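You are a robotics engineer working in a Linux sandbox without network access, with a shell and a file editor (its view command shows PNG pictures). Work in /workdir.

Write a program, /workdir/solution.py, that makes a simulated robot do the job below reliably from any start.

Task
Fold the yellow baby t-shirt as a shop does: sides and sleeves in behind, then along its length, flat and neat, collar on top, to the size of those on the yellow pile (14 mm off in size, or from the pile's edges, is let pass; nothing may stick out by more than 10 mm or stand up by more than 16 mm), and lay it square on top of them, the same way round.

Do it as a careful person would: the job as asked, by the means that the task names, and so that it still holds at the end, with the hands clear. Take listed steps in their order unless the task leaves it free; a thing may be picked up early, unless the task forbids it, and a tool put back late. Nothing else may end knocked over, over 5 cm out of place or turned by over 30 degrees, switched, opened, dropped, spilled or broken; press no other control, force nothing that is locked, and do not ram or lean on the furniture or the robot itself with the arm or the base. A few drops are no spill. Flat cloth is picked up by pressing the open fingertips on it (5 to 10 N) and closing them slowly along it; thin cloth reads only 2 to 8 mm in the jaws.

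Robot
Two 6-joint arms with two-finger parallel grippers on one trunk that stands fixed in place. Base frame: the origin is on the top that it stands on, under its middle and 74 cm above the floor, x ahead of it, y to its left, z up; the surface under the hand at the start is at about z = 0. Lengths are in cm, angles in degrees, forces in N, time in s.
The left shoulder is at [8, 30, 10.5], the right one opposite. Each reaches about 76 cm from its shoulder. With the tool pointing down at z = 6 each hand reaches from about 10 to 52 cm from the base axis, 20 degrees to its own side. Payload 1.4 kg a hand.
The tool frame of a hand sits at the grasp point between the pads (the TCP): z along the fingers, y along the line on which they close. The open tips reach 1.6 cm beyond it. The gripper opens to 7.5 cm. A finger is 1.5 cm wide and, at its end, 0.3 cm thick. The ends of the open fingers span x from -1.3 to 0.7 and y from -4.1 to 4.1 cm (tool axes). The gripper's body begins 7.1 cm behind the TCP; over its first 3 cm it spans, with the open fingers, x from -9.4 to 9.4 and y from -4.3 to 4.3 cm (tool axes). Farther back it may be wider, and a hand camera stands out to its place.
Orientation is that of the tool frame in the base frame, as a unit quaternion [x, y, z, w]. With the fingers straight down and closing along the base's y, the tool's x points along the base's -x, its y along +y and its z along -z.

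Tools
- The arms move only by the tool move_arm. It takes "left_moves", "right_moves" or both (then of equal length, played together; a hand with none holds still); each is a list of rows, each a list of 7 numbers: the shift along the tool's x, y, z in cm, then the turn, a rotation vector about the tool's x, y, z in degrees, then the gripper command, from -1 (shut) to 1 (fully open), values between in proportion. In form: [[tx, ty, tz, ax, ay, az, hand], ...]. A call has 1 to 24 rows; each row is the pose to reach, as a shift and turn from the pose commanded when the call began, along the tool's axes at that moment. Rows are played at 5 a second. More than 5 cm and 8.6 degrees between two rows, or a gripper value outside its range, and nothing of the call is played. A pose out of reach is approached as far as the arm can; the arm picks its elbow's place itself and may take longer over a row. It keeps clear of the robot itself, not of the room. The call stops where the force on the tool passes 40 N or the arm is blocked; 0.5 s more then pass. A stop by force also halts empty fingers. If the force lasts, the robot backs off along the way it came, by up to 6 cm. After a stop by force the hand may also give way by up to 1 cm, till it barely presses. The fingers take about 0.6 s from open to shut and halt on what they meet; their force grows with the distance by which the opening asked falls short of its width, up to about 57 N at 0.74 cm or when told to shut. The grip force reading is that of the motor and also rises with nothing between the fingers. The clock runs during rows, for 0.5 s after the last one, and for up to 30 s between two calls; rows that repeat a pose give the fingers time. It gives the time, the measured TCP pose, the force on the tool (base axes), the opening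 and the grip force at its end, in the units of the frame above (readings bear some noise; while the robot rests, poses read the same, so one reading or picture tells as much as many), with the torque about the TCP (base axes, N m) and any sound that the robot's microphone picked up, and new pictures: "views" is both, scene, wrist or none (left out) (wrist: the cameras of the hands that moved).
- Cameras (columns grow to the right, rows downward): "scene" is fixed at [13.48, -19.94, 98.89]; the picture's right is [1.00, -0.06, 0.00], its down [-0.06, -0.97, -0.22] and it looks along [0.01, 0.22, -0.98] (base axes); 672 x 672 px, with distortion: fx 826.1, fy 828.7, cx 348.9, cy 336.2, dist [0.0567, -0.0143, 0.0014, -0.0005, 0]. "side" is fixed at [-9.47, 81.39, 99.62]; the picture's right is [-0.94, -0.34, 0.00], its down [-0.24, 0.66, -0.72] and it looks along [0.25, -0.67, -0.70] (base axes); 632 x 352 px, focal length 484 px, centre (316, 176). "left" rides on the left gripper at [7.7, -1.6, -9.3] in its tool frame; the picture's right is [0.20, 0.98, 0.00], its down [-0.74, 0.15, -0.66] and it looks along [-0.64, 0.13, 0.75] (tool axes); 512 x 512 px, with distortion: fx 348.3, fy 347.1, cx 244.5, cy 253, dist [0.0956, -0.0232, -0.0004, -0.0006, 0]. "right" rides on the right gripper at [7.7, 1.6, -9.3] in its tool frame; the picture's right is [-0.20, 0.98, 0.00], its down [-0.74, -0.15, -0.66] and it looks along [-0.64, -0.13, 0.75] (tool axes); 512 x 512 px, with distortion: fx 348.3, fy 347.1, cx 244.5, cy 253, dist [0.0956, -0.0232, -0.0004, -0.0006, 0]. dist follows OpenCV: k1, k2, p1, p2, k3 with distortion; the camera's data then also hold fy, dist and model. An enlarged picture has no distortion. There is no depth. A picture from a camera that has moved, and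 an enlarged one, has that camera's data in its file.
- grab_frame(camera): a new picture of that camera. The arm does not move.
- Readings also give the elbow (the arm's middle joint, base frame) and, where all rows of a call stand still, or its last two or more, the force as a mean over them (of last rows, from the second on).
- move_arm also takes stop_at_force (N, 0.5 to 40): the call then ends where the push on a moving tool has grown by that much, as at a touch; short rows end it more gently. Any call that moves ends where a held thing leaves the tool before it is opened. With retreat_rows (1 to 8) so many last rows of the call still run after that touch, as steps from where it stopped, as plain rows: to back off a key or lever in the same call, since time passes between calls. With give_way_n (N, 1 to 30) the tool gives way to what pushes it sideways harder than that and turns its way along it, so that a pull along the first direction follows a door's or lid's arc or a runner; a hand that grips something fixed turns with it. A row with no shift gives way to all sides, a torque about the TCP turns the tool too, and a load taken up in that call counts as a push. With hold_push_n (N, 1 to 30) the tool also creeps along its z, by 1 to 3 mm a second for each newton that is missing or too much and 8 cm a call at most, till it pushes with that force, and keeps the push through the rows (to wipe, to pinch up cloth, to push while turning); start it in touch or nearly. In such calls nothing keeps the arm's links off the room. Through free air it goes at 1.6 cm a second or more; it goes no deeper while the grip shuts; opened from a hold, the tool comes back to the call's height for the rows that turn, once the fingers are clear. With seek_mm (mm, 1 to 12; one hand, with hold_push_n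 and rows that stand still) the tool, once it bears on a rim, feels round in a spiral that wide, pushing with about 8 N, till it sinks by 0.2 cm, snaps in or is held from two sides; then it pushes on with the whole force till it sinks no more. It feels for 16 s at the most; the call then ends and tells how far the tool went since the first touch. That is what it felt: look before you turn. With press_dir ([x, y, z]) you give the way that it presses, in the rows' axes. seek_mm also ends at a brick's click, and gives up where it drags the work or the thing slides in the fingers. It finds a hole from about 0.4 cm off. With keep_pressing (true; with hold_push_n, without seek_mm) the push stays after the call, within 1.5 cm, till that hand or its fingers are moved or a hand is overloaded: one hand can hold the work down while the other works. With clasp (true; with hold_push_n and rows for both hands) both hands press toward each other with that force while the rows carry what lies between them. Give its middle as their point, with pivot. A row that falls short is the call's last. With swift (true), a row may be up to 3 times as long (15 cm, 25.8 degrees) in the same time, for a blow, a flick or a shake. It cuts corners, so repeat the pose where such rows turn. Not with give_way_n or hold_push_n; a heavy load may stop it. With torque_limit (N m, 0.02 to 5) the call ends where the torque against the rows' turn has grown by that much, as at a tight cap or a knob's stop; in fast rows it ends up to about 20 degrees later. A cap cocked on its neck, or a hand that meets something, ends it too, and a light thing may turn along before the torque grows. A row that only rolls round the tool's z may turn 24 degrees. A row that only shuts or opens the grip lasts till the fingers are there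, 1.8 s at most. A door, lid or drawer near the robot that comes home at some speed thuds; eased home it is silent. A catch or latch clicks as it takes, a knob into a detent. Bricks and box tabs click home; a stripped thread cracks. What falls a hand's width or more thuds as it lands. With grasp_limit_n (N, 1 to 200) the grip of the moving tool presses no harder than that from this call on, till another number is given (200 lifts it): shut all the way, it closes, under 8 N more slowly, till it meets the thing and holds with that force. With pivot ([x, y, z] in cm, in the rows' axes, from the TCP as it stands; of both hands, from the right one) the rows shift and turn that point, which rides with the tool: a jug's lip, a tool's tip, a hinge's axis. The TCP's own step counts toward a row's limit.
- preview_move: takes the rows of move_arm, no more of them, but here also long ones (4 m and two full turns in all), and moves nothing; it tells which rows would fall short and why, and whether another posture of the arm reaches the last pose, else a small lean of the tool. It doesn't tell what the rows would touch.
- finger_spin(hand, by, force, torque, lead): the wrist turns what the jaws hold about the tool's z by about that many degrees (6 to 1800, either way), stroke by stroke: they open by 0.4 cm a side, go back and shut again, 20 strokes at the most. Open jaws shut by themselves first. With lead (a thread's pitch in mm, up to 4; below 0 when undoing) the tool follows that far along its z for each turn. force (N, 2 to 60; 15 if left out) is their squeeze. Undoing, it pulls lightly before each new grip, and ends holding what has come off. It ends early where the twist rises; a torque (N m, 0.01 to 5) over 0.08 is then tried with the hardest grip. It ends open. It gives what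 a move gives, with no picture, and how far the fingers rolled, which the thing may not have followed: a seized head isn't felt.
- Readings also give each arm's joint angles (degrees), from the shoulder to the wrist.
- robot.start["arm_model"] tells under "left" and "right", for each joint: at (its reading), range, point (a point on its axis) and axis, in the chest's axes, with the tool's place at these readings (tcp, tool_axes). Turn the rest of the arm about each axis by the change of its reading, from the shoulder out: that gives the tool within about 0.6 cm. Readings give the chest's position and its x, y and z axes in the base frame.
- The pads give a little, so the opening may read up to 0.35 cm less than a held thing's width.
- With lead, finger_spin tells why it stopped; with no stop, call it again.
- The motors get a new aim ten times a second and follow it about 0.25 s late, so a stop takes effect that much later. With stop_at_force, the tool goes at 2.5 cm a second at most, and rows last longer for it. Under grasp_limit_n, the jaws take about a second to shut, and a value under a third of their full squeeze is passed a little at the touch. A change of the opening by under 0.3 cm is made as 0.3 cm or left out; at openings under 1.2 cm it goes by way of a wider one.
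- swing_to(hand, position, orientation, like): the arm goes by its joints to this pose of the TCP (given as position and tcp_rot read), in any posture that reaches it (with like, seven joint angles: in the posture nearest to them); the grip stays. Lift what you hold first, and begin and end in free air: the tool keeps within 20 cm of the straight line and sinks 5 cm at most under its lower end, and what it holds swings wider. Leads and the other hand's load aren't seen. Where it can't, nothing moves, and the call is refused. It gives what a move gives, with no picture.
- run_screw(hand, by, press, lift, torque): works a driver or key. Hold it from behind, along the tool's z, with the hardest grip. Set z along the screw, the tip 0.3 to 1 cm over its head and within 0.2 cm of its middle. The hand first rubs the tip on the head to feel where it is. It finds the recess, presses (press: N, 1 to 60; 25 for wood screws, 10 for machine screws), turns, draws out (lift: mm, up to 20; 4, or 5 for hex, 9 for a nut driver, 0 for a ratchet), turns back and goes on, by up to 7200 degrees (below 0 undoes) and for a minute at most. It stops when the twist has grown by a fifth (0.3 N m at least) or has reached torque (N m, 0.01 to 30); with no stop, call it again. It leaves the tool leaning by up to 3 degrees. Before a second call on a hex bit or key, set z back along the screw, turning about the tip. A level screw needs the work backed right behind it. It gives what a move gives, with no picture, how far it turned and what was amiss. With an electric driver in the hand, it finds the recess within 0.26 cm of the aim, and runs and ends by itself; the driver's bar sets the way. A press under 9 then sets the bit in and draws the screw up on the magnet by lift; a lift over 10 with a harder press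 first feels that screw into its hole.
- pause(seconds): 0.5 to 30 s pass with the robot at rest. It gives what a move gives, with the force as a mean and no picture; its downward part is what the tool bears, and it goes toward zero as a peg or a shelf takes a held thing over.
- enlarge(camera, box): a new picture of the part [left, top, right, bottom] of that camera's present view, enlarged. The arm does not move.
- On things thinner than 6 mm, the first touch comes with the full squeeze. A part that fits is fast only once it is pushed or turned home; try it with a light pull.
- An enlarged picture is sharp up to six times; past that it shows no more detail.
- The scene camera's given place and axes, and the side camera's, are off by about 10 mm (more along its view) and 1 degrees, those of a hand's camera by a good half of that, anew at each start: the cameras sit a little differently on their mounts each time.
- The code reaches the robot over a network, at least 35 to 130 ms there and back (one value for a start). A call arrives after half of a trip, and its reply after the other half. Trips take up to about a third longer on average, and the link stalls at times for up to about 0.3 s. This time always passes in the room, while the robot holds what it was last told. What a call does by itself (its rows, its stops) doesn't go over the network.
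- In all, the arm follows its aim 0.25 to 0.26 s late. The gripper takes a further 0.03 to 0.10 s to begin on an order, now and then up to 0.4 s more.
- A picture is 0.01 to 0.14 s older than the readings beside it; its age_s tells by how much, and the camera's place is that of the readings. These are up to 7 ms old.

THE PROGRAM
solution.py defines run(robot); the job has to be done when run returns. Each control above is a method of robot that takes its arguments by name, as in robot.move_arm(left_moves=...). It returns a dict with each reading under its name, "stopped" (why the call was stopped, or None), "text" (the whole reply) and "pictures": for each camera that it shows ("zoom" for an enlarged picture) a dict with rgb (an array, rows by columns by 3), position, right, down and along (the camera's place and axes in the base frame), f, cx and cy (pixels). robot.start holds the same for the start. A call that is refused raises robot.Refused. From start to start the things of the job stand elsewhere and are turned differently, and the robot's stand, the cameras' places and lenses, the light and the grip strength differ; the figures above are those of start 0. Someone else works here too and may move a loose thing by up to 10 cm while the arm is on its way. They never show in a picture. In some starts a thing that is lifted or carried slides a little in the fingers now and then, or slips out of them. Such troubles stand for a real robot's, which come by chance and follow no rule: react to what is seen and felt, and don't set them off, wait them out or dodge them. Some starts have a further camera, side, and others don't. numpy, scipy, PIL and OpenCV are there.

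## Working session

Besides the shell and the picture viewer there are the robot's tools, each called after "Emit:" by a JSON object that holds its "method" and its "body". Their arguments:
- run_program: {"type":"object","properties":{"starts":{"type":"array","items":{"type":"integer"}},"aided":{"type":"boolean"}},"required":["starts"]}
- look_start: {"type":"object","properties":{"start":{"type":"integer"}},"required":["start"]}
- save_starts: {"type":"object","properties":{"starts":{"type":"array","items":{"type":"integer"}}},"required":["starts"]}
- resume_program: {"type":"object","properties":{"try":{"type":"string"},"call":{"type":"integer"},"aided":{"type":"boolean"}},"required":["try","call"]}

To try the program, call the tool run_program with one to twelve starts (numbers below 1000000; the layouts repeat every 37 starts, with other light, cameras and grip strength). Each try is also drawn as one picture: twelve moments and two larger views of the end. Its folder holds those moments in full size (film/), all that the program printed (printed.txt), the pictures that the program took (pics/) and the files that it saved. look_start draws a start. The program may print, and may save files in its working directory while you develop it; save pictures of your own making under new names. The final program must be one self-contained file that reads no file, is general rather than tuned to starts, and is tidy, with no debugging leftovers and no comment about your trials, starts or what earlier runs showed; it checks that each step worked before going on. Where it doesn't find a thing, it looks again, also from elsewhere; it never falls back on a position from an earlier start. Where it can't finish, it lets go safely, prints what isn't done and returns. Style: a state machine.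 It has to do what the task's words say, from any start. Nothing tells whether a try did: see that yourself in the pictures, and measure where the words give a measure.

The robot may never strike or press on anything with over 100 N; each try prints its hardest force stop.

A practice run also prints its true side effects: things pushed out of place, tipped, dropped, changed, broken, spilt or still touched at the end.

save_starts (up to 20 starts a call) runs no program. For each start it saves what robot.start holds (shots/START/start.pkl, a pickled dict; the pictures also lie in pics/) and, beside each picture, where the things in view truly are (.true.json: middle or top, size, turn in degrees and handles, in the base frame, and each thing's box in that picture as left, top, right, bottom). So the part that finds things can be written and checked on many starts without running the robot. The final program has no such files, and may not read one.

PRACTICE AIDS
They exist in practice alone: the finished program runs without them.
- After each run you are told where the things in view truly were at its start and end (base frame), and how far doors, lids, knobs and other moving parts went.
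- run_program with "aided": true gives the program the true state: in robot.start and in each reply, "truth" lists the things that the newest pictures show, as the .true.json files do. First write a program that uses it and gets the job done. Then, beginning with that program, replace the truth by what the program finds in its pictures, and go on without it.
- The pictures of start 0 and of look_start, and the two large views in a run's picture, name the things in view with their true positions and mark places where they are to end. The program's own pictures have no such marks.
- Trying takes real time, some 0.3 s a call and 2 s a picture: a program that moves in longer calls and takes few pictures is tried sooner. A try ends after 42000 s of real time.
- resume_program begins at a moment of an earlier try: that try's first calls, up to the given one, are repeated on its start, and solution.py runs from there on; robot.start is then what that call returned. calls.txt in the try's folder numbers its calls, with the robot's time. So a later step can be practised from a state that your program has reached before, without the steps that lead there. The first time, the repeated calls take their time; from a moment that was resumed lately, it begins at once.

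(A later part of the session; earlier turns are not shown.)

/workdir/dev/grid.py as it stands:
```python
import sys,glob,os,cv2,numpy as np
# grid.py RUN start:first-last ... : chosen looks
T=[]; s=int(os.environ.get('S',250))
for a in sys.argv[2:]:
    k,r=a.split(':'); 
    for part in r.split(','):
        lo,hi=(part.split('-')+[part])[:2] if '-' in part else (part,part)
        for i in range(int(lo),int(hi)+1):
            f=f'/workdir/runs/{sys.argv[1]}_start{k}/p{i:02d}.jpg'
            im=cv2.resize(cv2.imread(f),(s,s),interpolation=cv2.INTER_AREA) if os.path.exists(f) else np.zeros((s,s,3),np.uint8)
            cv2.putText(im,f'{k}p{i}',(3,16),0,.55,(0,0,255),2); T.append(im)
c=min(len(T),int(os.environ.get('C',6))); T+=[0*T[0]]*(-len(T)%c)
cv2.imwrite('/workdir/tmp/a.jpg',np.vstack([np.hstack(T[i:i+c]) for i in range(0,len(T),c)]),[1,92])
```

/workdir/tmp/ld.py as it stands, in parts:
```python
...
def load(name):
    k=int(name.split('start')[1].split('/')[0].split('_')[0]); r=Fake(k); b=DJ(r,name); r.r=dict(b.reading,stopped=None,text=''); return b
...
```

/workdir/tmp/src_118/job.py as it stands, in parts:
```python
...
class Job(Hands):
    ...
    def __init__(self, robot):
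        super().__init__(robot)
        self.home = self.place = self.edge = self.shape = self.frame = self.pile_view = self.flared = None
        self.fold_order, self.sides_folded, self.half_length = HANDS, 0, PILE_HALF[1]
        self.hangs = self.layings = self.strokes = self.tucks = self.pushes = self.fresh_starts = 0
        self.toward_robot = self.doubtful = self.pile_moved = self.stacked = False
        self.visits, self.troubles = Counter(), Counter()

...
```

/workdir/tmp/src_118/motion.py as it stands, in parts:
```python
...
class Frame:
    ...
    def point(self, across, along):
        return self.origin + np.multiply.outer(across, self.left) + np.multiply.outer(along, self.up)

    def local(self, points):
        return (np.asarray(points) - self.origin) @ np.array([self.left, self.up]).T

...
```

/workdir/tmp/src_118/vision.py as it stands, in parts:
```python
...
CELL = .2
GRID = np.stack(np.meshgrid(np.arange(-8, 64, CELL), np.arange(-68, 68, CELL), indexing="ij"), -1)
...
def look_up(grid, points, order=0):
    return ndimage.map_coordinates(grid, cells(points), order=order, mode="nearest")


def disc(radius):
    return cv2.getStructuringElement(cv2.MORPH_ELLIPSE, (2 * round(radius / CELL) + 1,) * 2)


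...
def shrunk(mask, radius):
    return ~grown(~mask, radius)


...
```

View /workdir/tmp/a.jpg

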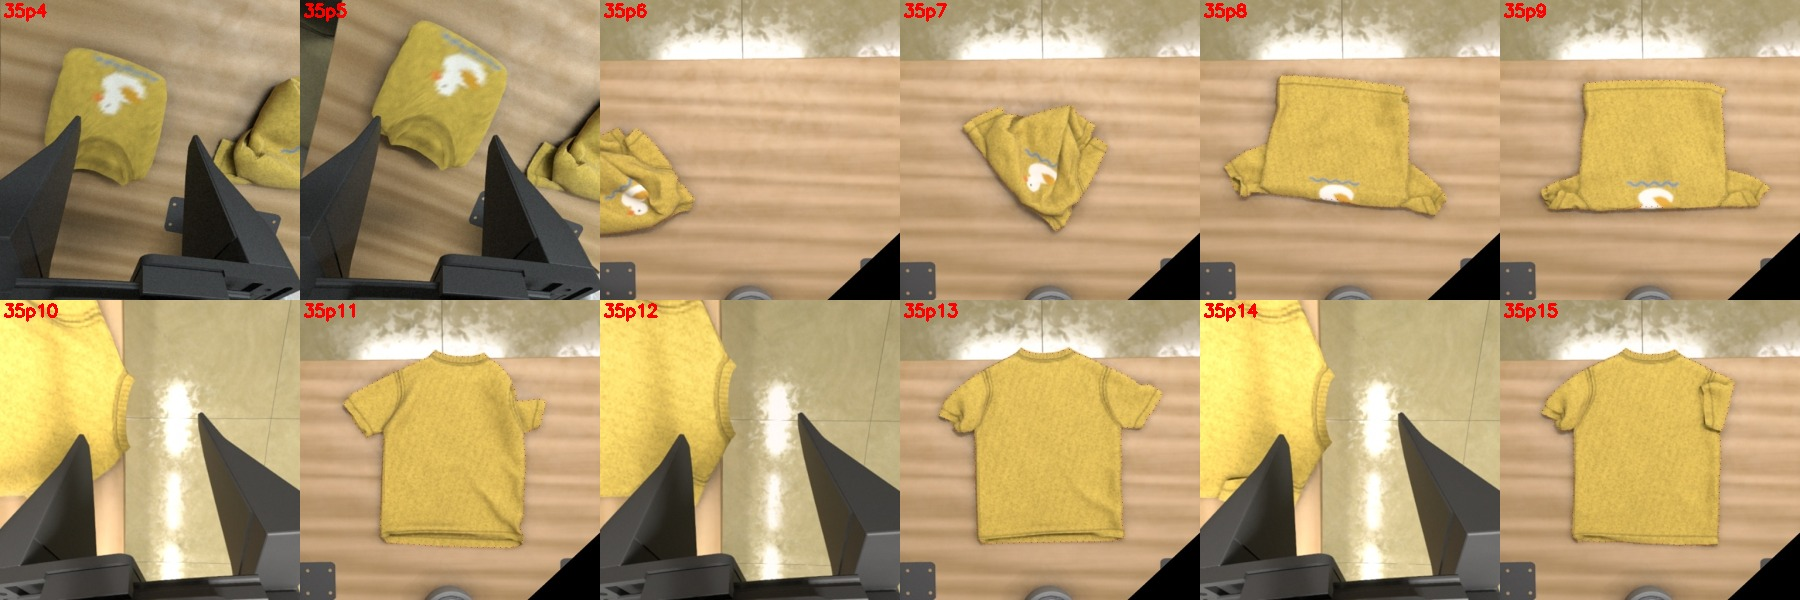

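```bash
cd /workdir && sed -n 1,28p src/vision.py; sed -n 200,262p src/vision.py; sed -n 386,425p src/vision.py; cat tmp/ld.py
```

```text
from motion import *

# ---------------------------------------------------------------- pictures

UNSEEN, TABLE, CLOTH, OTHER_THING, GREY = range(5)
FINGER_POINT = np.array([.6, .15, 1.6])
SIGHTED_POINT = np.array([-.18, 0, -.12])
USUAL_ERRORS = np.array([.7, .7, .7, 3.5, 1.3, 1.3, .15, .15, .15])
CLOTH_HEIGHT = .4


def colour_labels(rgb):
    """Sort pixels by their hue, with the wood of the table as the colour reference."""
    smooth = cv2.GaussianBlur(rgb.astype(np.float32), (0, 0), 1)
    red, green, blue = np.log(smooth + 4).transpose(2, 0, 1)
    cold, warm = green - red, green - blue
    dim = smooth.max(2) < .42 * np.percentile(smooth.max(2), 75)
    off_wood = cold + .45 * warm + .075
    wood = ~dim & (cold < -.1) & (warm > .1) & (warm < .55) & (np.abs(off_wood) < .13)
    wood_warm = .3
    if wood.mean() > .05:
        off_wood, wood_warm = off_wood - np.median(off_wood[wood]), np.median(warm[wood])
    labels = np.full(cold.shape, OTHER_THING, np.uint8)
    labels[(warm > .05) & (off_wood > -.08) & ((off_wood < .065) | (cold < -.14))] = TABLE
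    labels[(np.hypot(cold, warm) < .13) | dim] = GREY
    labels[(warm > .37 + wood_warm / 2) & (off_wood > .1) & (cold < -.06) & (smooth.max(2) > 30)] = CLOTH
    return labels



class Map:
    """Labels and colours on a level plane; each view fills in what is still hidden."""

    def __init__(self, views, height=CLOTH_HEIGHT):
        self.height, self.labels = height, np.full(GRID.shape[:2], UNSEEN, np.uint8)
        self.rgb, self.view = np.zeros((*GRID.shape[:2], 3), np.uint8), views[0]
        for view in views:
            self.add(view)

    def add(self, view):
        points = np.dstack([GRID, np.full(GRID.shape[:2], self.height)])
        pixels = view.pixels(points).astype(np.float32)
        labels = cv2.remap(view.labels, pixels, None, cv2.INTER_NEAREST)
        labels[np.linalg.norm(GRID - view.position[:2], axis=-1) > 2.2 * (view.position[2] - self.height)] = UNSEEN
        hidden = grown(shrunk(np.isin(self.labels, (UNSEEN, GREY)), 2.5), 3)
        fill = (self.labels == UNSEEN) | (hidden & ~np.isin(labels, (UNSEEN, GREY)))
        self.labels[fill] = labels[fill]
        self.rgb[fill] = cv2.remap(view.rgb, pixels, None, cv2.INTER_LINEAR)[fill]

    def far_edge(self):
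        """How far ahead the table is seen to end; endless where the picture ends first."""
        middle = self.labels[:, np.abs(GRID[0, :, 1]) < 20]
        seen, top = (middle != UNSEEN).mean(1), np.isin(middle, (TABLE, CLOTH)).mean(1)
        beyond = (GRID[:, 0, 0] > 35) & (seen > .2) & (top < .3 * seen)
        return GRID[np.argmax(beyond), 0, 0] if beyond.any() else np.inf

    def shapes(self):
        """The pieces of yellow cloth, largest first; a print on them counts as cloth."""
        cloth = grown(shrunk(self.labels == CLOTH, .2), .2)
        plain = grown(shrunk((self.labels == TABLE) & ~grown(cloth, .2), .4), .6)
        if not cloth.any():
            return []
        plain |= self.rgb.max(2) < .6 * np.median(self.rgb.max(2)[cloth])
        parts, count = ndimage.label(~plain & ~cloth)
        small = np.bincount(parts.ravel()) * CELL ** 2 < 70
        prints = small[parts] & shrunk(grown(cloth, 4), 4)
        parts, count = ndimage.label(ndimage.binary_fill_holes(cloth | grown(shrunk(prints, .2), .4) & ~plain))
        areas = np.bincount(parts.ravel()) * CELL ** 2
        return [Shape(parts == i, self) for i in np.argsort(-areas[1:]) + 1 if areas[i] > 60]


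class Shape:
    """One piece of cloth on a map."""

    def __init__(self, mask, table):
        self.mask, self.map = mask, table
        self.area, self.centre = mask.sum() * CELL ** 2, GRID[mask].mean(0)
        self.gap = cv2.GaussianBlur(CELL * np.where(mask, .5 - ndimage.distance_transform_edt(mask),
                                                    ndimage.distance_transform_edt(~mask) - .5), (0, 0), 1)
        contour = max(cv2.findContours(mask.astype(np.uint8), cv2.RETR_EXTERNAL, cv2.CHAIN_APPROX_NONE)[0], key=len)
        ring = ndimage.gaussian_filter1d(GRID[contour[:, 0, 1], contour[:, 0, 0]], 1.5, axis=0, mode="wrap")
        along = np.r_[0, np.cumsum(np.linalg.norm(np.diff(ring, axis=0), axis=1))]
        ring = np.array([np.interp(np.arange(0, along[-1], .25), along, column) for column in ring.T]).T
        tangent = bearing(np.roll(ring, -2, 0) - np.roll(ring, 2, 0))
        self.outward = heading(tangent - 90)
        self.outline = ring + CELL / 2 * self.outward
        self.hidden = grown(shrunk(np.isin(table.labels, (UNSEEN, GREY)) & ~mask, .6), 1.2)
        self.seen = ~look_up(self.hidden, self.outline)

    def gaps(self, points):
        """Distance outside the outline; below zero inside."""
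    def misses(self, shape, frame):
        """How far each point of the pattern lies outside the cloth."""
        return shape.gaps(frame.point(*self.points.T))

    def fit(self, shape, angles=np.arange(0, 360, 10), trusted=None, side=0, stretch=0):
        """The frame in which the pattern, or its trusted edges, best matches the cloth; it may stretch by a share."""
        use = np.isin(self.names, trusted or self.names) & (side * self.points[:, 0] >= -5)
        points, normals = self.points[use], self.normals[use]
        shifts = np.stack(np.meshgrid(*[np.arange(-12, 12.1, 1.2)] * 2), -1).reshape(-1, 1, 2)
        trials = []
        for angle in angles:
            frame = Frame(shape.centre, angle)
            frame = Frame(frame.point(*-self.points.mean(0)), angle)
            outer, inner = (frame.point(*(points + depth * normals)[::2].T) + shifts for depth in (1, -1))
            miss = np.abs(look_up(shape.gap, outer) - 1) + np.abs(look_up(shape.gap, inner) + 1)
            cost = np.where(look_up(shape.hidden, outer), 2, np.minimum(miss, 4)).mean(1)
            trials.append((cost.min(), *(frame.origin + shifts[np.argmin(cost), 0]), angle, 0, 0))

        def misses(pose):
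            spots = Frame(pose[:2], pose[2]).point(*(points * (1 + stretch * np.tanh(pose[3:]))).T)
            return np.r_[np.where(look_up(shape.hidden, spots), .6, shape.gaps(spots)),
                         (pose - guess) / [30, 30, 30, 2, 2]]

        fits = []
        for _, *guess in sorted(trials)[:3]:
            pose = np.array(guess)
            for scale in (1, .4):
                fit = optimize.least_squares(misses, pose, loss="cauchy", f_scale=scale, x_scale=[1, 1, 4, 1, 1])
                pose = fit.x
            fits.append((fit.cost, *pose))
        x, y, angle = min(fits)[1:4]
        return Frame((x, y), angle)

    def share(self, shape, frame, names=None, side=0, within=1.3):
        """The share of the visible points of some edges that lie on the outline."""
        use = np.isin(self.names, names or self.names) & (side * self.points[:, 0] >= 0)
        use &= ~look_up(shape.hidden, frame.point(*self.points.T))
        return np.mean(np.abs(self.misses(shape, frame)[use]) < within) if use.any() else 0


import sys; sys.path.insert(0,'/workdir/dev')
from fake import *
class Halt(Exception): pass
def load(name):
    k=int(name.split('start')[1].split('/')[0].split('_')[0]); r=Fake(k); b=DJ(r,name); r.r=dict(b.reading,stopped=None,text=''); return b
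def nodes(p,every=1):
    for h,n in p.nodes.items(): print(h,f'cost {p.cost:.0f} clash {p.clash:.1f}',*[str(x.round().astype(int).tolist()).replace(' ','') for x in n[::every]])
```

```bash
cd /workdir && cat dev/seq.py | head -20; cat dev/fin.py | head -20; sed -n 287,309p src/vision.py; python3 dev/fin.py 118 | cut -c1-200
```

```text
import sys,glob,os,cv2,numpy as np,re
# seq.py RUN starts states : the first look in each of these states, cropped alike
T=[]; s=int(os.environ.get('S',190)); states=sys.argv[3].split(',')
for k in sys.argv[2].split(','):
    r=f'/workdir/runs/{sys.argv[1]}_start{k}'; got={}; st=''
    for l in open(r+'/log.txt'):
        w=l.split()
        if l.startswith('STATE'): st=w[1]
        if l.startswith('SHIRT'): got.setdefault(st,[]).append(int(w[1]))
    for st in states:
        nm,i=(st.split(':')+['0'])[:2]; n=got[nm][int(i)]; im=cv2.imread(f'{r}/p{n:02d}.jpg')
        im=im[35:-35,35:-35] if nm in('press','turn_packet','stack') else im[30:-60,45:-45]
        im=cv2.resize(im,(s,s),interpolation=cv2.INTER_AREA); cv2.putText(im,f'{k}{nm[:6]}',(3,14),0,.5,(0,0,255),2); T.append(im)
c=int(os.environ.get('C',8)); T+=[0*T[0]]*(-len(T)%c)
cv2.imwrite('/workdir/tmp/a.jpg',np.vstack([np.hstack(T[i:i+c]) for i in range(0,len(T),c)]),[1,92])
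import sys,glob,os,cv2,numpy as np,re
# fin.py RUN : packet before the flip, and the shirt after smoothing
T=[[],[]]; s=int(os.environ.get('S',215))
for r in sorted(glob.glob(f'/workdir/runs/{sys.argv[1]}*'),key=lambda r:int(r.split("start")[-1].split("_")[0])):
    n=0; pk=sq=None; st=''
    for l in open(r+'/log.txt'):
        w=l.split()
        if l.startswith('STATE'): st=w[1]
        if l.startswith('SHIRT'): n=int(w[1]); pk=n if st=='stack' else pk
        if l.startswith('OVER') or re.match('NOTE (laid|square|end)',l): n+=1
        if l.startswith('NOTE square'): sq=n
    if sq:
        for row,k in zip(T,(pk,sq)):
            im=cv2.resize(cv2.imread(f'{r}/p{k:02d}.jpg')[35:-35,35:-35],(s,s),interpolation=cv2.INTER_AREA); cv2.putText(im,f'{r.split("start")[-1]}p{k}',(3,16),0,.5,(0,0,255),2); row.append(im)
cv2.imwrite('/workdir/tmp/a.jpg',np.vstack([np.hstack(t) for t in T]),[1,92])
    def top(self):
        """The top of a stack, without the sides that the camera sees below it."""
        eye = self.map.view.position
        foot = GRID + (eye[:2] - GRID) * (self.map.height - 1) / (eye[2] - 1)
        mask = self.mask & look_up(self.mask | self.hidden, foot)
        return Shape(mask, self.map) if mask.sum() > .3 * self.mask.sum() else self

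    def print_frame(self):
        """Where the print shows, and which way is up by it: the duck sits above blue waves."""
        red, green, blue = np.log(self.map.rgb + 4.).transpose(2, 0, 1)
        spots = shrunk(self.mask, .4) & (green > np.median(green[self.mask]) - .5)
        pale = spots & (green - blue < .45 * np.median((green - blue)[self.mask]))
        white = shrunk(pale & (green > np.median(green[self.mask]) + .08), .2)
        waves = pale & (green < np.median(green[self.mask]) + .05) & (red - green < .04) & ~grown(white, .6)
        if white.sum() * CELL ** 2 < .5:
            return None
        centre, line = GRID[white].mean(0), GRID[waves]
        if len(line) * CELL ** 2 < .3:
            return Frame(centre, bearing(centre - self.centre))
        up = bearing(centre - line.mean(0))
        spreads, ways = np.linalg.eigh(np.cov(line.T))
        return Frame(centre, up + wrap(bearing(ways[:, 0]) - up, 180) * (spreads[1] > 2 + 20 * spreads[0]))
```

View /workdir/tmp/a.jpg

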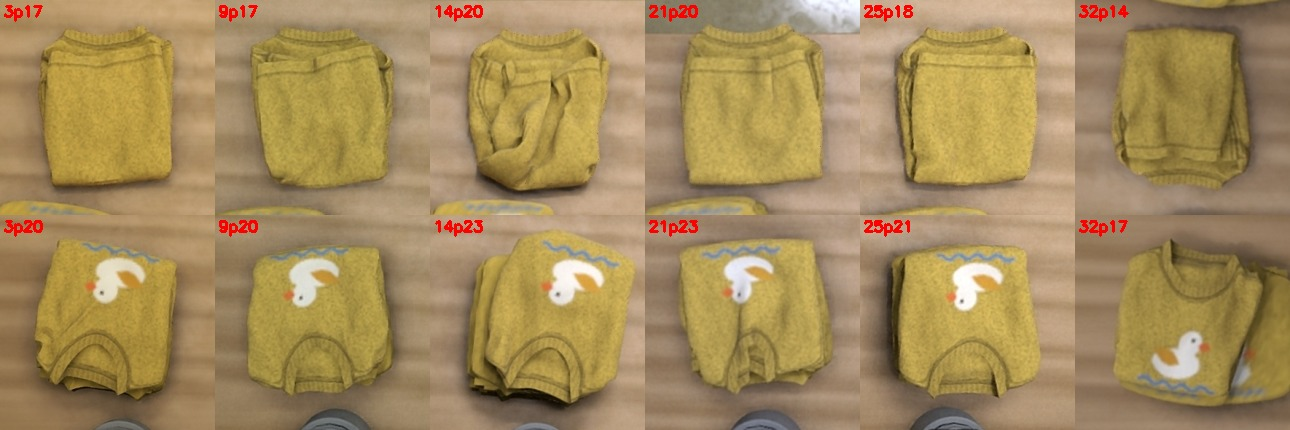

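```bash
cd /workdir && for s in 14 7; do grep -E "^SHIRT|^STATE" runs/118_start$s/log.txt | awk '/STATE/{s=$2} /SHIRT/{printf "%s:%s ", $2, substr(s,1,7)}' | cut -c1-420; echo; done; S=260 C=7 python3 dev/grid.py 118 14:11-17 7:9-18
```

```text
2:look_ov 3:look_ov 4:look_ov 5:look_ov 6:look_ov 7:look_ov 8:look_ov 9:look_ov 10:check_s 11:check_s 12:check_s 13:fold_le 14:check_l 15:press 16:turn_pa 17:turn_pa 20:stack 28:look_ov 29:look_ov 30:look_ov 31:look_ov 32:look_ov 33:look_ov 34:look_ov 35:look_ov 36:look_ov 37:look_ov 38:look_ov 39:look_ov 40:look_ov 41:check_s 

2:look_ov 3:look_ov 4:look_ov 6:look_ov 8:look_ov 10:check_s 12:check_s 14:check_s 16:fold_le 18:check_l 20:press 22:turn_pa 25:look_ov 27:look_ov 28:look_ov 29:look_ov 30:look_ov 31:look_ov 33:look_ov 34:look_ov 35:look_ov 37:look_ov 39:look_ov 41:look_ov 43:look_ov 46:look_ov 48:look_ov 50:look_ov 52:check_s 54:check_s 56:check_s 
```

View /workdir/tmp/a.jpg

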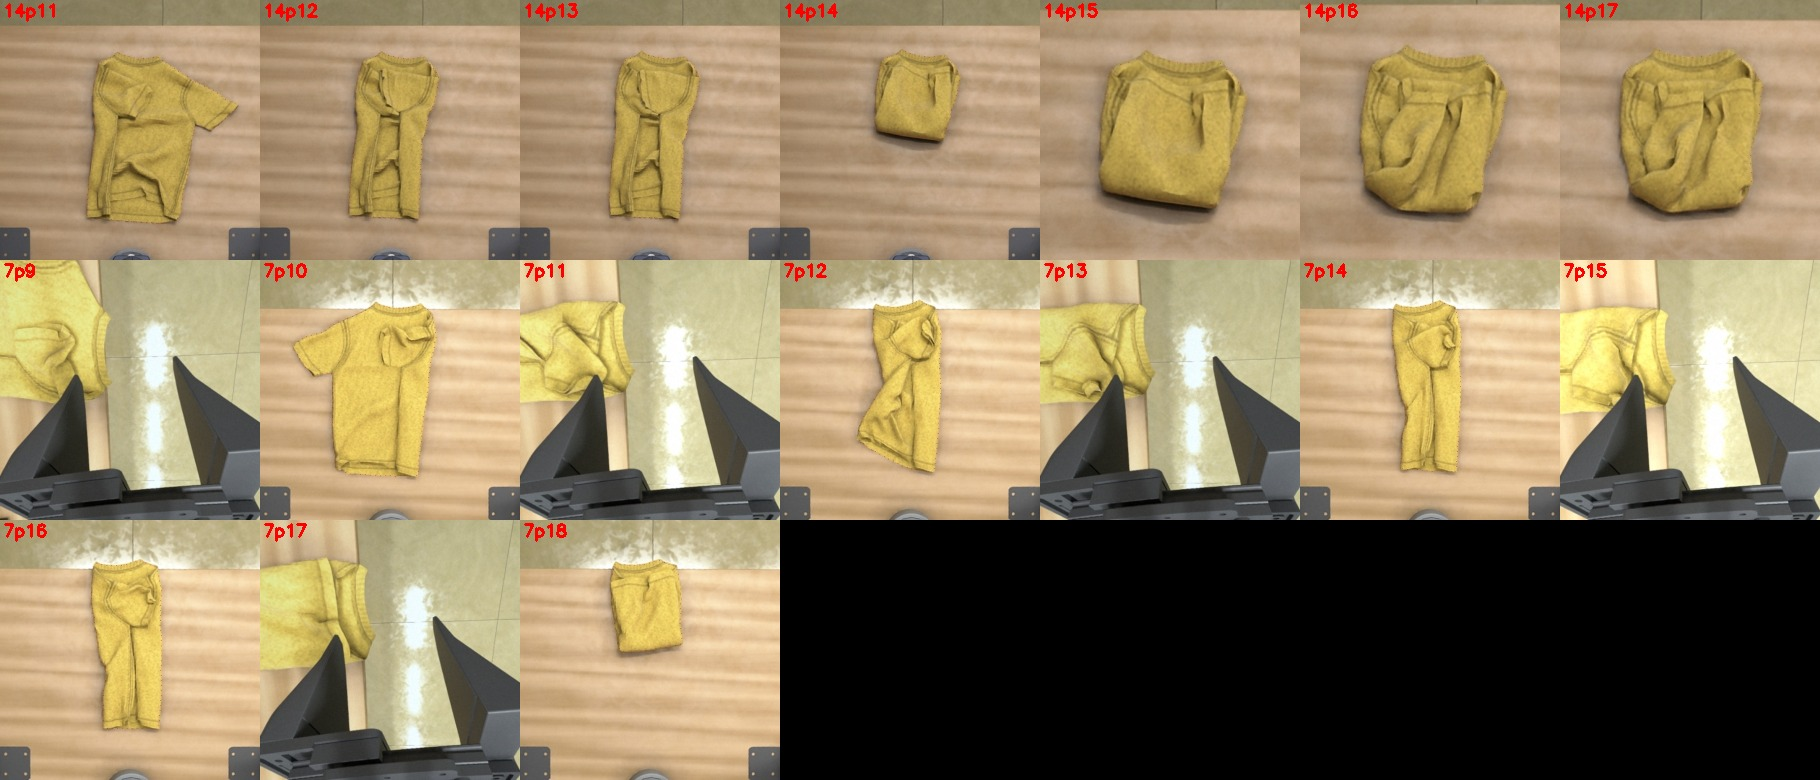

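```bash
cd /workdir && awk '/STATE fold_side call 102/{c=1} /STATE check_sides call 11/{c=0} c' runs/118_start7/log.txt | cut -c1-150; awk '/STATE turn_over call 95/{c=1} /STATE draw_sleeves call 107/{c=0} c' runs/118_start14/log.txt | cut -c1-200;  awk '/STATE press_sides call 359/{c=1} c' runs/118_start7/log.txt | cut -c1-220 | head -20; S=260 C=7 python3 dev/grid.py 118 14:4-10
```

```text
STATE fold_side call 102
  plan cost=36 clash=-1.1
  #103 t=234 w=770 |l [37.9 19.1  2.4] d=[ 0.1 -0.1  0.2] [1. 0. 0.] o=3.99 f=1.4
REG left [-1.1 -0.4] 0.81
OFFSET left [1.06 0.41]
  plan cost=38 clash=-0.7
  #105 t=236 w=778 |l [38.8 19.6 -0. ] d=[ 0.1 -0.2  0.8] [1. 0. 0.] o=3.99 f=6.9
  #106 t=237 w=787 |l [38.7 18.8  0. ] d=[-0.   0.1  0.8] [1. 0. 0.] o=0.0 f=3.7
  #107 t=238 w=797 |l [38.7 18.4  0.1] d=[ 0.  -0.3  0.9] [1. 0. 0.] o=3.99 f=6.6
  #108 t=239 w=806 |l [38.6 19.1  1.9] d=[-0.1 -0.2 -0.3] [1. 0. 0.] o=3.99 f=-1.5
  #109 t=240 w=812 |l [38.7 18.9 -0. ] d=[-0.  -0.1  0.9] [1. 0. 0.] o=3.99 f=6.9
  #110 t=241 w=822 |l [38.7 17.8  0. ] d=[-0.  -0.1  0.9] [1. 0. 0.] o=0.3 f=4.0
PINCH calls 5 ('l', 0.3)
  #111 t=245 w=873 |l [42.9 -2.   1.3] d=[-0.1 -0.2  0.3] [ 16.  13. -25.] o=0.3 f=2.2
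  #112 t=246 w=885 |l [43.  -2.1  1.4] d=[-0.  -0.2  0.4] [ 16.  13. -25.] o=1.98 f=1.4
  #113 t=248 w=906 |l [43.2 -3.4  6.7] d=[-0.1  0.1 -0.3] [ 16.  38. -30.] o=1.98 f=-0.2
STATE turn_over call 95
  plan cost=51 clash=-0.1
  #96 t=216 w=711 |l [12.9 11.1  2.4] d=[-0.   0.1  0.2] [-96.   0.  -8.] o=4.03 f=-0.1 |r [10.7 -8.9  2.3] d=[-0.  -0.   0.1] [69.  8. 16.] o=3.99 f=1.3
REG left [0.8 1. ] 1.0
OFFSET left [-0.78 -1.01]
REG right [-1.8 -0.1] 0.31
OFFSET right [0. 0.]
  plan cost=61 clash=-0.1
  #98 t=220 w=726 |l [12.2  9.9  0.3] d=[0.1 0.  1.1] [-96.   0.  -8.] o=4.07 f=12.6 |r [10.5 -8.5  0.4] d=[-0.2  0.4  1.2] [114.  -8.  24.] o=3.99 f=11.7
  #99 t=221 w=734 |l [13.3  9.6  0.3] d=[ 0.1 -0.2  1.1] [-96.   0.  -8.] o=0.23 f=10.1 |r [11.5 -7.5  0.5] d=[-0.2  1.5  1.3] [114.  -8.  24.] o=0.23 f=9.4
PINCH calls 1 ('l', 0.23) ('r', 0.23)
  #100 t=222 w=746 |l [14.   9.7  2.1] d=[0. 0. 0.] [-96.   0.  -8.] o=0.23 f=-1.2 |r [12.3 -8.9  2.1] d=[0. 0. 0.] [103.   4.  18.] o=0.23 f=0.6
TROUBLE stopped in row 4 (right hand): the arm was blocked; the commanded pose is now the measured one
  #101 t=228 w=778 |l [14.   9.7  2.1] d=[-0. -0. -0.] [-96.   0.  -8.] o=2.55 f=0.0 |r [12.3 -8.9  2.1] d=[ 0. -0. -0.] [103.   4.  18.] o=2.51 f=0.9
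  #102 t=229 w=786 |l [13.9 10.2  2.9] d=[-0.1  0.1 -0.2] [-96.   0.  -8.] o=2.55 f=-1.4 |r [12.2 -9.8  2.8] d=[ 0.1 -0.1 -0.2] [103.   4.  18.] o=2.51 f=-1.3
  #103 t=230 w=788 |l [13.9 10.2  6.9] d=[-0.1  0.1 -0.2] [-96.   0.  -8.] o=2.55 f=-3.2 |r [12.3 -9.9  6.7] d=[ 0.1 -0.2 -0.3] [103.   4.  18.] o=2.51 f=-3.4
STATE look_over call 103
  plan cost=3 clash=-1.5
  #104 t=236 w=793 |l [15.2 50.1 13.9] d=[ 0.2  0.1 -0.1] [-24.   9.  10.] o=2.55 f=2.6 |r [ 15.2 -50.5  14.1] d=[ 0.2 -0.5  0.1] [24.  9. -2.] o=2.51 f=-3.3
SHIRT 8 853 top=3.3 z=0.6 open=0.89
NOTE flat [0.9 1.  0.8 0.9] [20.4 21.2] 853
STATE press_sides call 359
  plan cost=174 clash=-0.5
DETOUR ['right hand out of reach, approached as far as the arm can: row 3 (row 3: the arm would meet the other arm; short by 0.3 cm and 3.0 degrees)']
DETOUR ['right hand out of reach, approached as far as the arm can: row 1 (row 1: the arm would meet the other arm; short by 0.4 cm and 4.0 degrees)']
DETOUR ['right hand out of reach, approached as far as the arm can: row 1 (row 1: the arm would meet the other arm; short by 0.3 cm and 4.0 degrees)']
  #364 t=1019 w=4934 |r [37.6  3.5  4. ] d=[ 0.2 -0.3  1.3] [-3. 28. -1.] o=2.61 f=-1.4
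TROUBLE a pose is out of reach
  #365 t=1020 w=4936 |l [46.9  9.  19.9] d=[0.4 0.1 0.2] [ 88.   4. -28.] o=2.44 f=-0.2 |r [37.4  3.6  3.9] d=[ 0.  -0.2  1.2] [-3. 28. -1.] o=2.61 f=0.6
  #366 t=1021 w=4936 |r [36.7  3.3  4.5] d=[ 0.4 -0.4  0.8] [-3. 28. -1.] o=2.61 f=-1.2
  #367 t=1022 w=4937 |r [36.6  3.1  8.3] d=[ 0.4 -0.7  0.6] [-3. 28. -1.] o=2.61 f=-3.1
STATE check_sides call 367
  plan cost=3 clash=-1.3
DETOUR ['left hand out of reach, approached as far as the arm can: row 5 (row 5: the arm would meet the other arm; short by 1.9 cm and 5.0 degrees)', 'right hand out of reach, approached as far as the arm can: row 5 (row
  #369 t=1025 w=4941 |l [46.5  9.7 19.4] d=[0. 0. 0.] [ 71.  13. -20.] o=2.44 f=-0.8 |r [36.7  3.3 13.5] d=[0. 0. 0.] [-18.  28.  -0.] o=2.61 f=-0.2
TROUBLE stopped in row 1 (left hand): the arm was blocked (arm near the other arm); the commanded pose is now the measured one
  #370 t=1026 w=4942 |l [46.5  9.7 19.4] d=[ 0.  0. -0.] [ 71.  13. -20.] o=2.44 f=0.1 |r [36.7  3.3 13.5] d=[ 0. -0.  0.] [-18.  28.  -0.] o=2.61 f=1.1
STATE check_sides call 370
  plan cost=3 clash=-1.4
  #371 t=1028 w=4944 |l [46.6  9.8 19.2] d=[0. 0. 0.] [ 71.  14. -19.] o=2.44 f=-1.1 |r [36.7  3.2 13.3] d=[0. 0. 0.] [-18.  29.  -3.] o=2.61 f=1.2
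TROUBLE stopped in row 2 (left hand): the arm was blocked (arm near the other arm); the commanded pose is now the measured one
```

View /workdir/tmp/a.jpg

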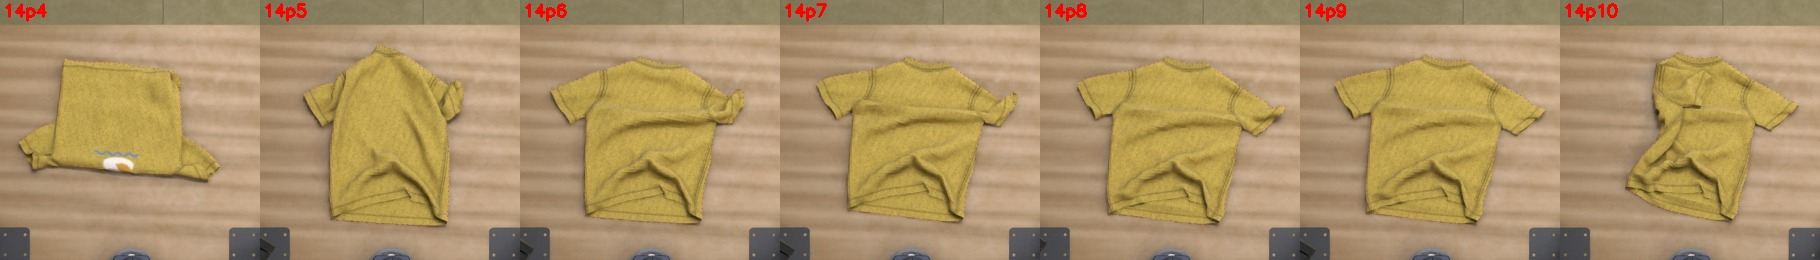

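```bash
cd /workdir && for r in runs/11[5-8]_start*; do grep -E "^NOTE (Q|laid|square|K)" $r/log.txt | awk -v r=${r#runs/} '/NOTE K/{k=$0} /laid/{match($0,/top [0-9.]+ mid \[[^]]*\]/); l=substr($0,RSTART,RLENGTH)} /square/{match($0,/top [0-9.]+ mid \[[^]]*\] neck \[[^]]*\]/); s=substr($0,RSTART,RLENGTH)} /NOTE Q/{print r, substr(k,8), "|", l, "|", s, "|", substr($0,8)}'; done | sed 's/  */ /g'
```

```text
115_start17 [16.1 17.2] 180 | top 11.7 mid [0.9 0.1] | top 8.9 mid [0.8 0.2] neck [1.1 8.6] | [-7.3 -7.6] [9. 9.]
115_start26 [16. 17.4] -180 | top 10.6 mid [ 0.5 -3.1] | top 9.2 mid [-0. -3.1] neck [-1.6 7.5] | [ -9.1 -11.6] [7.7 8.1]
115_start27 [16.4 17.4] -181 | top 10.7 mid [-0.6 0.1] | top 9.5 mid [-0.8 0.2] neck [-1. 8.6] | [-9.6 -7.7] [7.2 9. ]
116_start0 [17.2 16.8] 177 | top 11.5 mid [ 0.1 -1.3] | top 8.9 mid [-0.3 -1. ] neck [0.3 8.5] | [-10. -9.] [7.9 8.7] [-0.7 -4.5]
116_start20 [16.7 18. ] -180 | top 11.5 mid [-0.4 -0.1] | top 8.9 mid [-0.3 0. ] neck [-0.5 8.5] | [-8.8 -7.9] [7.8 9.7] [ 0.1 -4.3]
116_start22 [16.2 19.2] -1 | top 11.2 mid [ 0.4 -1.9] | top 9.1 mid [ 0.4 -1.8] neck [-0.2 7.2] | [-8.2 -9.5] [8. 8.4] [-1.5 -5.3]
116_start23 [16. 17.6] 0 | top 11.6 mid [ 0.6 -0.7] | top 8.9 mid [ 0.3 -0.5] neck [0.5 8.7] | [-8.7 -8.6] [7.8 9.4] [-0.9 -3.8]
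116_start26 [16.9 18.5] -182 | top 11.4 mid [-0. -1.2] | top 9.1 mid [ 0.1 -0.9] neck [-0.4 7.7] | [-8.1 -8.2] [8.5 8.8] [ 0.1 -4.9]
116_start28 [15.1 17.8] 3 | top 10.3 mid [ 0.6 -0.8] | top 9.4 mid [ 0.1 -0.7] neck [-0.6 9. ] | [-8.5 -8.4] [7.5 9.9] [ 0.2 -3.4]
116_start33 [17. 18.] 183 | top 10.4 mid [-0.5 -1.2] | top 9.2 mid [ 0.1 -1. ] neck [-0.2 8.4] | [-10. -8.6] [7.6 8.9] [-1. -4.3]
117_start10 [15.1 17.6] 0 | top 11.5 mid [-0. -0.9] | top 8.9 mid [ 0.3 -0.9] neck [-0.4 7.6] | [-7.9 -9.3] [8.3 7.8] [-0.2 -5.7]
117_start29 [16.3 18.1] -178 | top 12.6 mid [-0.3 -0.8] | top 9.8 mid [ 0.1 -0.6] neck [-0.6 7.3] | [-8.1 -8.4] [8. 8.2] [-0.9 -4.4]
117_start5 [16.6 18. ] 0 | top 11.8 mid [ 0.4 -0.7] | top 9.1 mid [ 0.4 -0.7] neck [-0.3 7.9] | [-8.4 -8.8] [8.5 8.9] [ 0.4 -4.5]
118_start14 [16.3 17.9] -1 | top 11.3 mid [ 1.5 -2.5] | top 9.2 mid [ 3.6 -2.3] neck [0.4 7.7] | [-7.1 -9.8] [11.1 9. ] [ 3.9 -4.9]
118_start21 [16.5 18.4] 2 | top 10.5 mid [ 0.3 -1.7] | top 9.6 mid [ 0.1 -1.7] neck [-2.9 4.9] | [-8.4 -9.9] [8.5 7.8] [-0.3 -6. ]
118_start25 [16.2 18.2] 0 | top 11.6 mid [ 0.3 -0.7] | top 8.8 mid [ 0.2 -0.7] neck [-0.6 8.5] | [-8.6 -8.7] [8. 8.9] [ 0.7 -4.9]
118_start3 [15.6 18.4] 1 | top 11.5 mid [-0.3 -1.2] | top 9.1 mid [-0.6 -1.1] neck [-1.9 7. ] | [-8.5 -9.2] [7.4 8.1] [ 0.1 -5.5]
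118_start32 [16. 18.3] -182 | top 10.5 mid [ 0.3 -0.3] | top 9.3 mid [ 0.1 -0.1] neck [-0.8 8.8] | [-12.6 -7.9] [7.3 9.1] [-1.5 -4.3]
118_start9 [16.6 18.6] 0 | top 11.0 mid [ 0.5 -0.8] | top 9.1 mid [-0.7 -0.8] neck [-0.8 8.2] | [-9.3 -8.9] [8. 8.1] [-1.2 -5.8]
```

```bash
cd /workdir && S=290 C=6 python3 dev/grid.py 118 3:19-21 9:19-21 21:22-24 25:20-22 14:22-24 36:20-22
```

```text
(no output)
```

View /workdir/tmp/a.jpg

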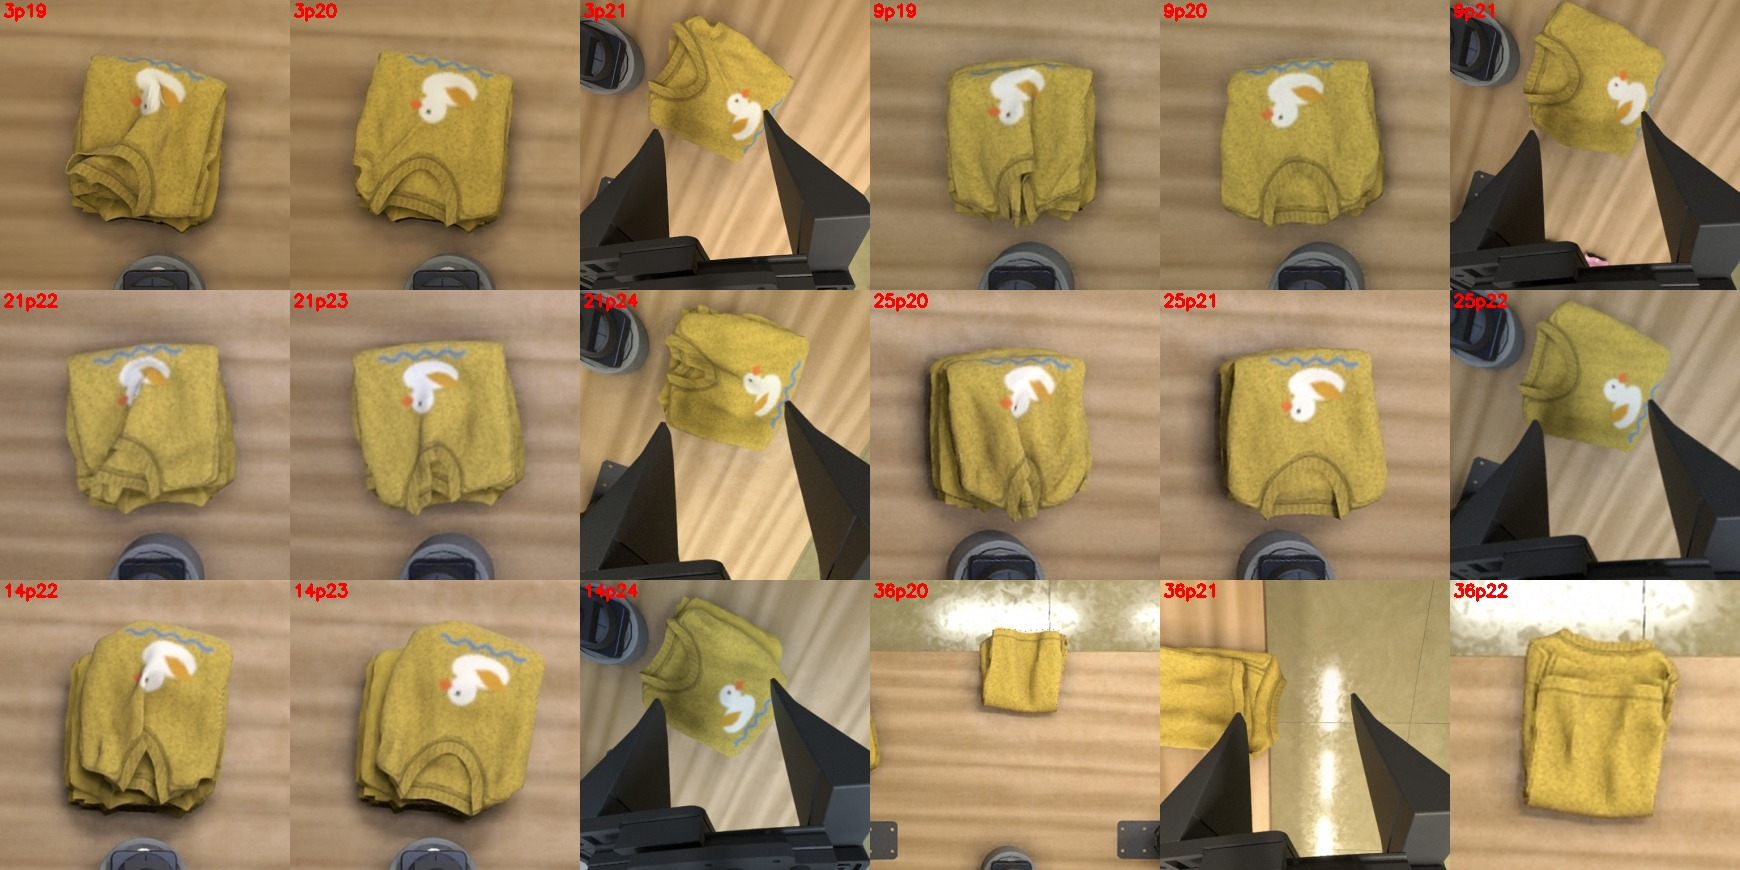

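```bash
cd /workdir && sed -n 176,199p src/vision.py; cat > tmp/e26.py <<'E'
from ld import *
import glob,re
def creases(shape,frame,half,low,high,thr=.15,r=.7):
    light=cv2.GaussianBlur(np.log(shape.map.rgb[...,:2].mean(2)+4).astype(np.float32),(0,0),.8)
    dark=cv2.morphologyEx(light,cv2.MORPH_BLACKHAT,disc(r).astype(np.uint8))
    a,l=np.moveaxis(frame.local(GRID),-1,0)
    reg=(np.abs(a)<half)&(l>low)&(l<high)&shrunk(shape.mask,1)
    return [round(float((dark[reg]>t).sum()*CELL**2),1) for t in (.08,.12,.18)],round(float(np.std(light[reg])),3)
T=[]
for f in sorted(glob.glob('/workdir/runs/11[678]_start*/fold_side_*.pkl')):
    d=pickle.load(open(f,'rb'))
    if d['sides_folded']: continue
    c=creases(d['shape'],d['frame'],10.5,3.5,27); 
    F=d['frame']; U,L=np.meshgrid(np.linspace(35,-2,170),np.linspace(15,-15,138),indexing='ij')
    im=np.dstack([look_up(d['shape'].map.rgb[...,i],F.point(L,U),1) for i in (2,1,0)]).copy()
    cv2.putText(im,f.split('/')[3].replace('start','')[2:],(2,12),0,.4,(0,0,255),1); cv2.putText(im,f'{c[0][0]:.0f} {c[0][1]:.0f} {c[1]}',(2,165),0,.42,(255,0,0),1); T.append((c[0][0],im))
T.sort(key=lambda t:-t[0]); print(len(T),[t[0] for t in T]); T=[t[1] for t in T][:24]; T+=[0*T[0]]*(-len(T)%12)
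cv2.imwrite('/workdir/tmp/a.jpg',np.vstack([np.hstack(T[i:i+12]) for i in range(0,len(T),12)]),[1,92])
E
cd tmp/dry && export PYTHONPATH=$PYTHONPATH:/workdir/tmp && python3 ../e26.py
```

```text
# ---------------------------------------------------------------- the table from above

CELL = .2
GRID = np.stack(np.meshgrid(np.arange(-8, 64, CELL), np.arange(-68, 68, CELL), indexing="ij"), -1)


def cells(points):
    return np.moveaxis((np.asarray(points)[..., :2] - GRID[0, 0]) / CELL, -1, 0)


def look_up(grid, points, order=0):
    return ndimage.map_coordinates(grid, cells(points), order=order, mode="nearest")


def disc(radius):
    return cv2.getStructuringElement(cv2.MORPH_ELLIPSE, (2 * round(radius / CELL) + 1,) * 2)


def grown(mask, radius):
    return cv2.dilate(mask.astype(np.uint8), disc(radius)) > 0


def shrunk(mask, radius):
    return ~grown(~mask, radius)
37 [43.5, 39.1, 38.9, 38.7, 38.6, 38.3, 35.9, 34.0, 33.1, 28.0, 21.3, 21.0, 20.4, 18.1, 17.6, 17.2, 13.7, 13.4, 11.0, 10.9, 8.2, 7.2, 6.8, 6.4, 6.2, 6.0, 4.3, 4.3, 3.8, 2.8, 2.1, 1.9, 1.7, 1.6, 1.4, 1.0, 0.8]
```

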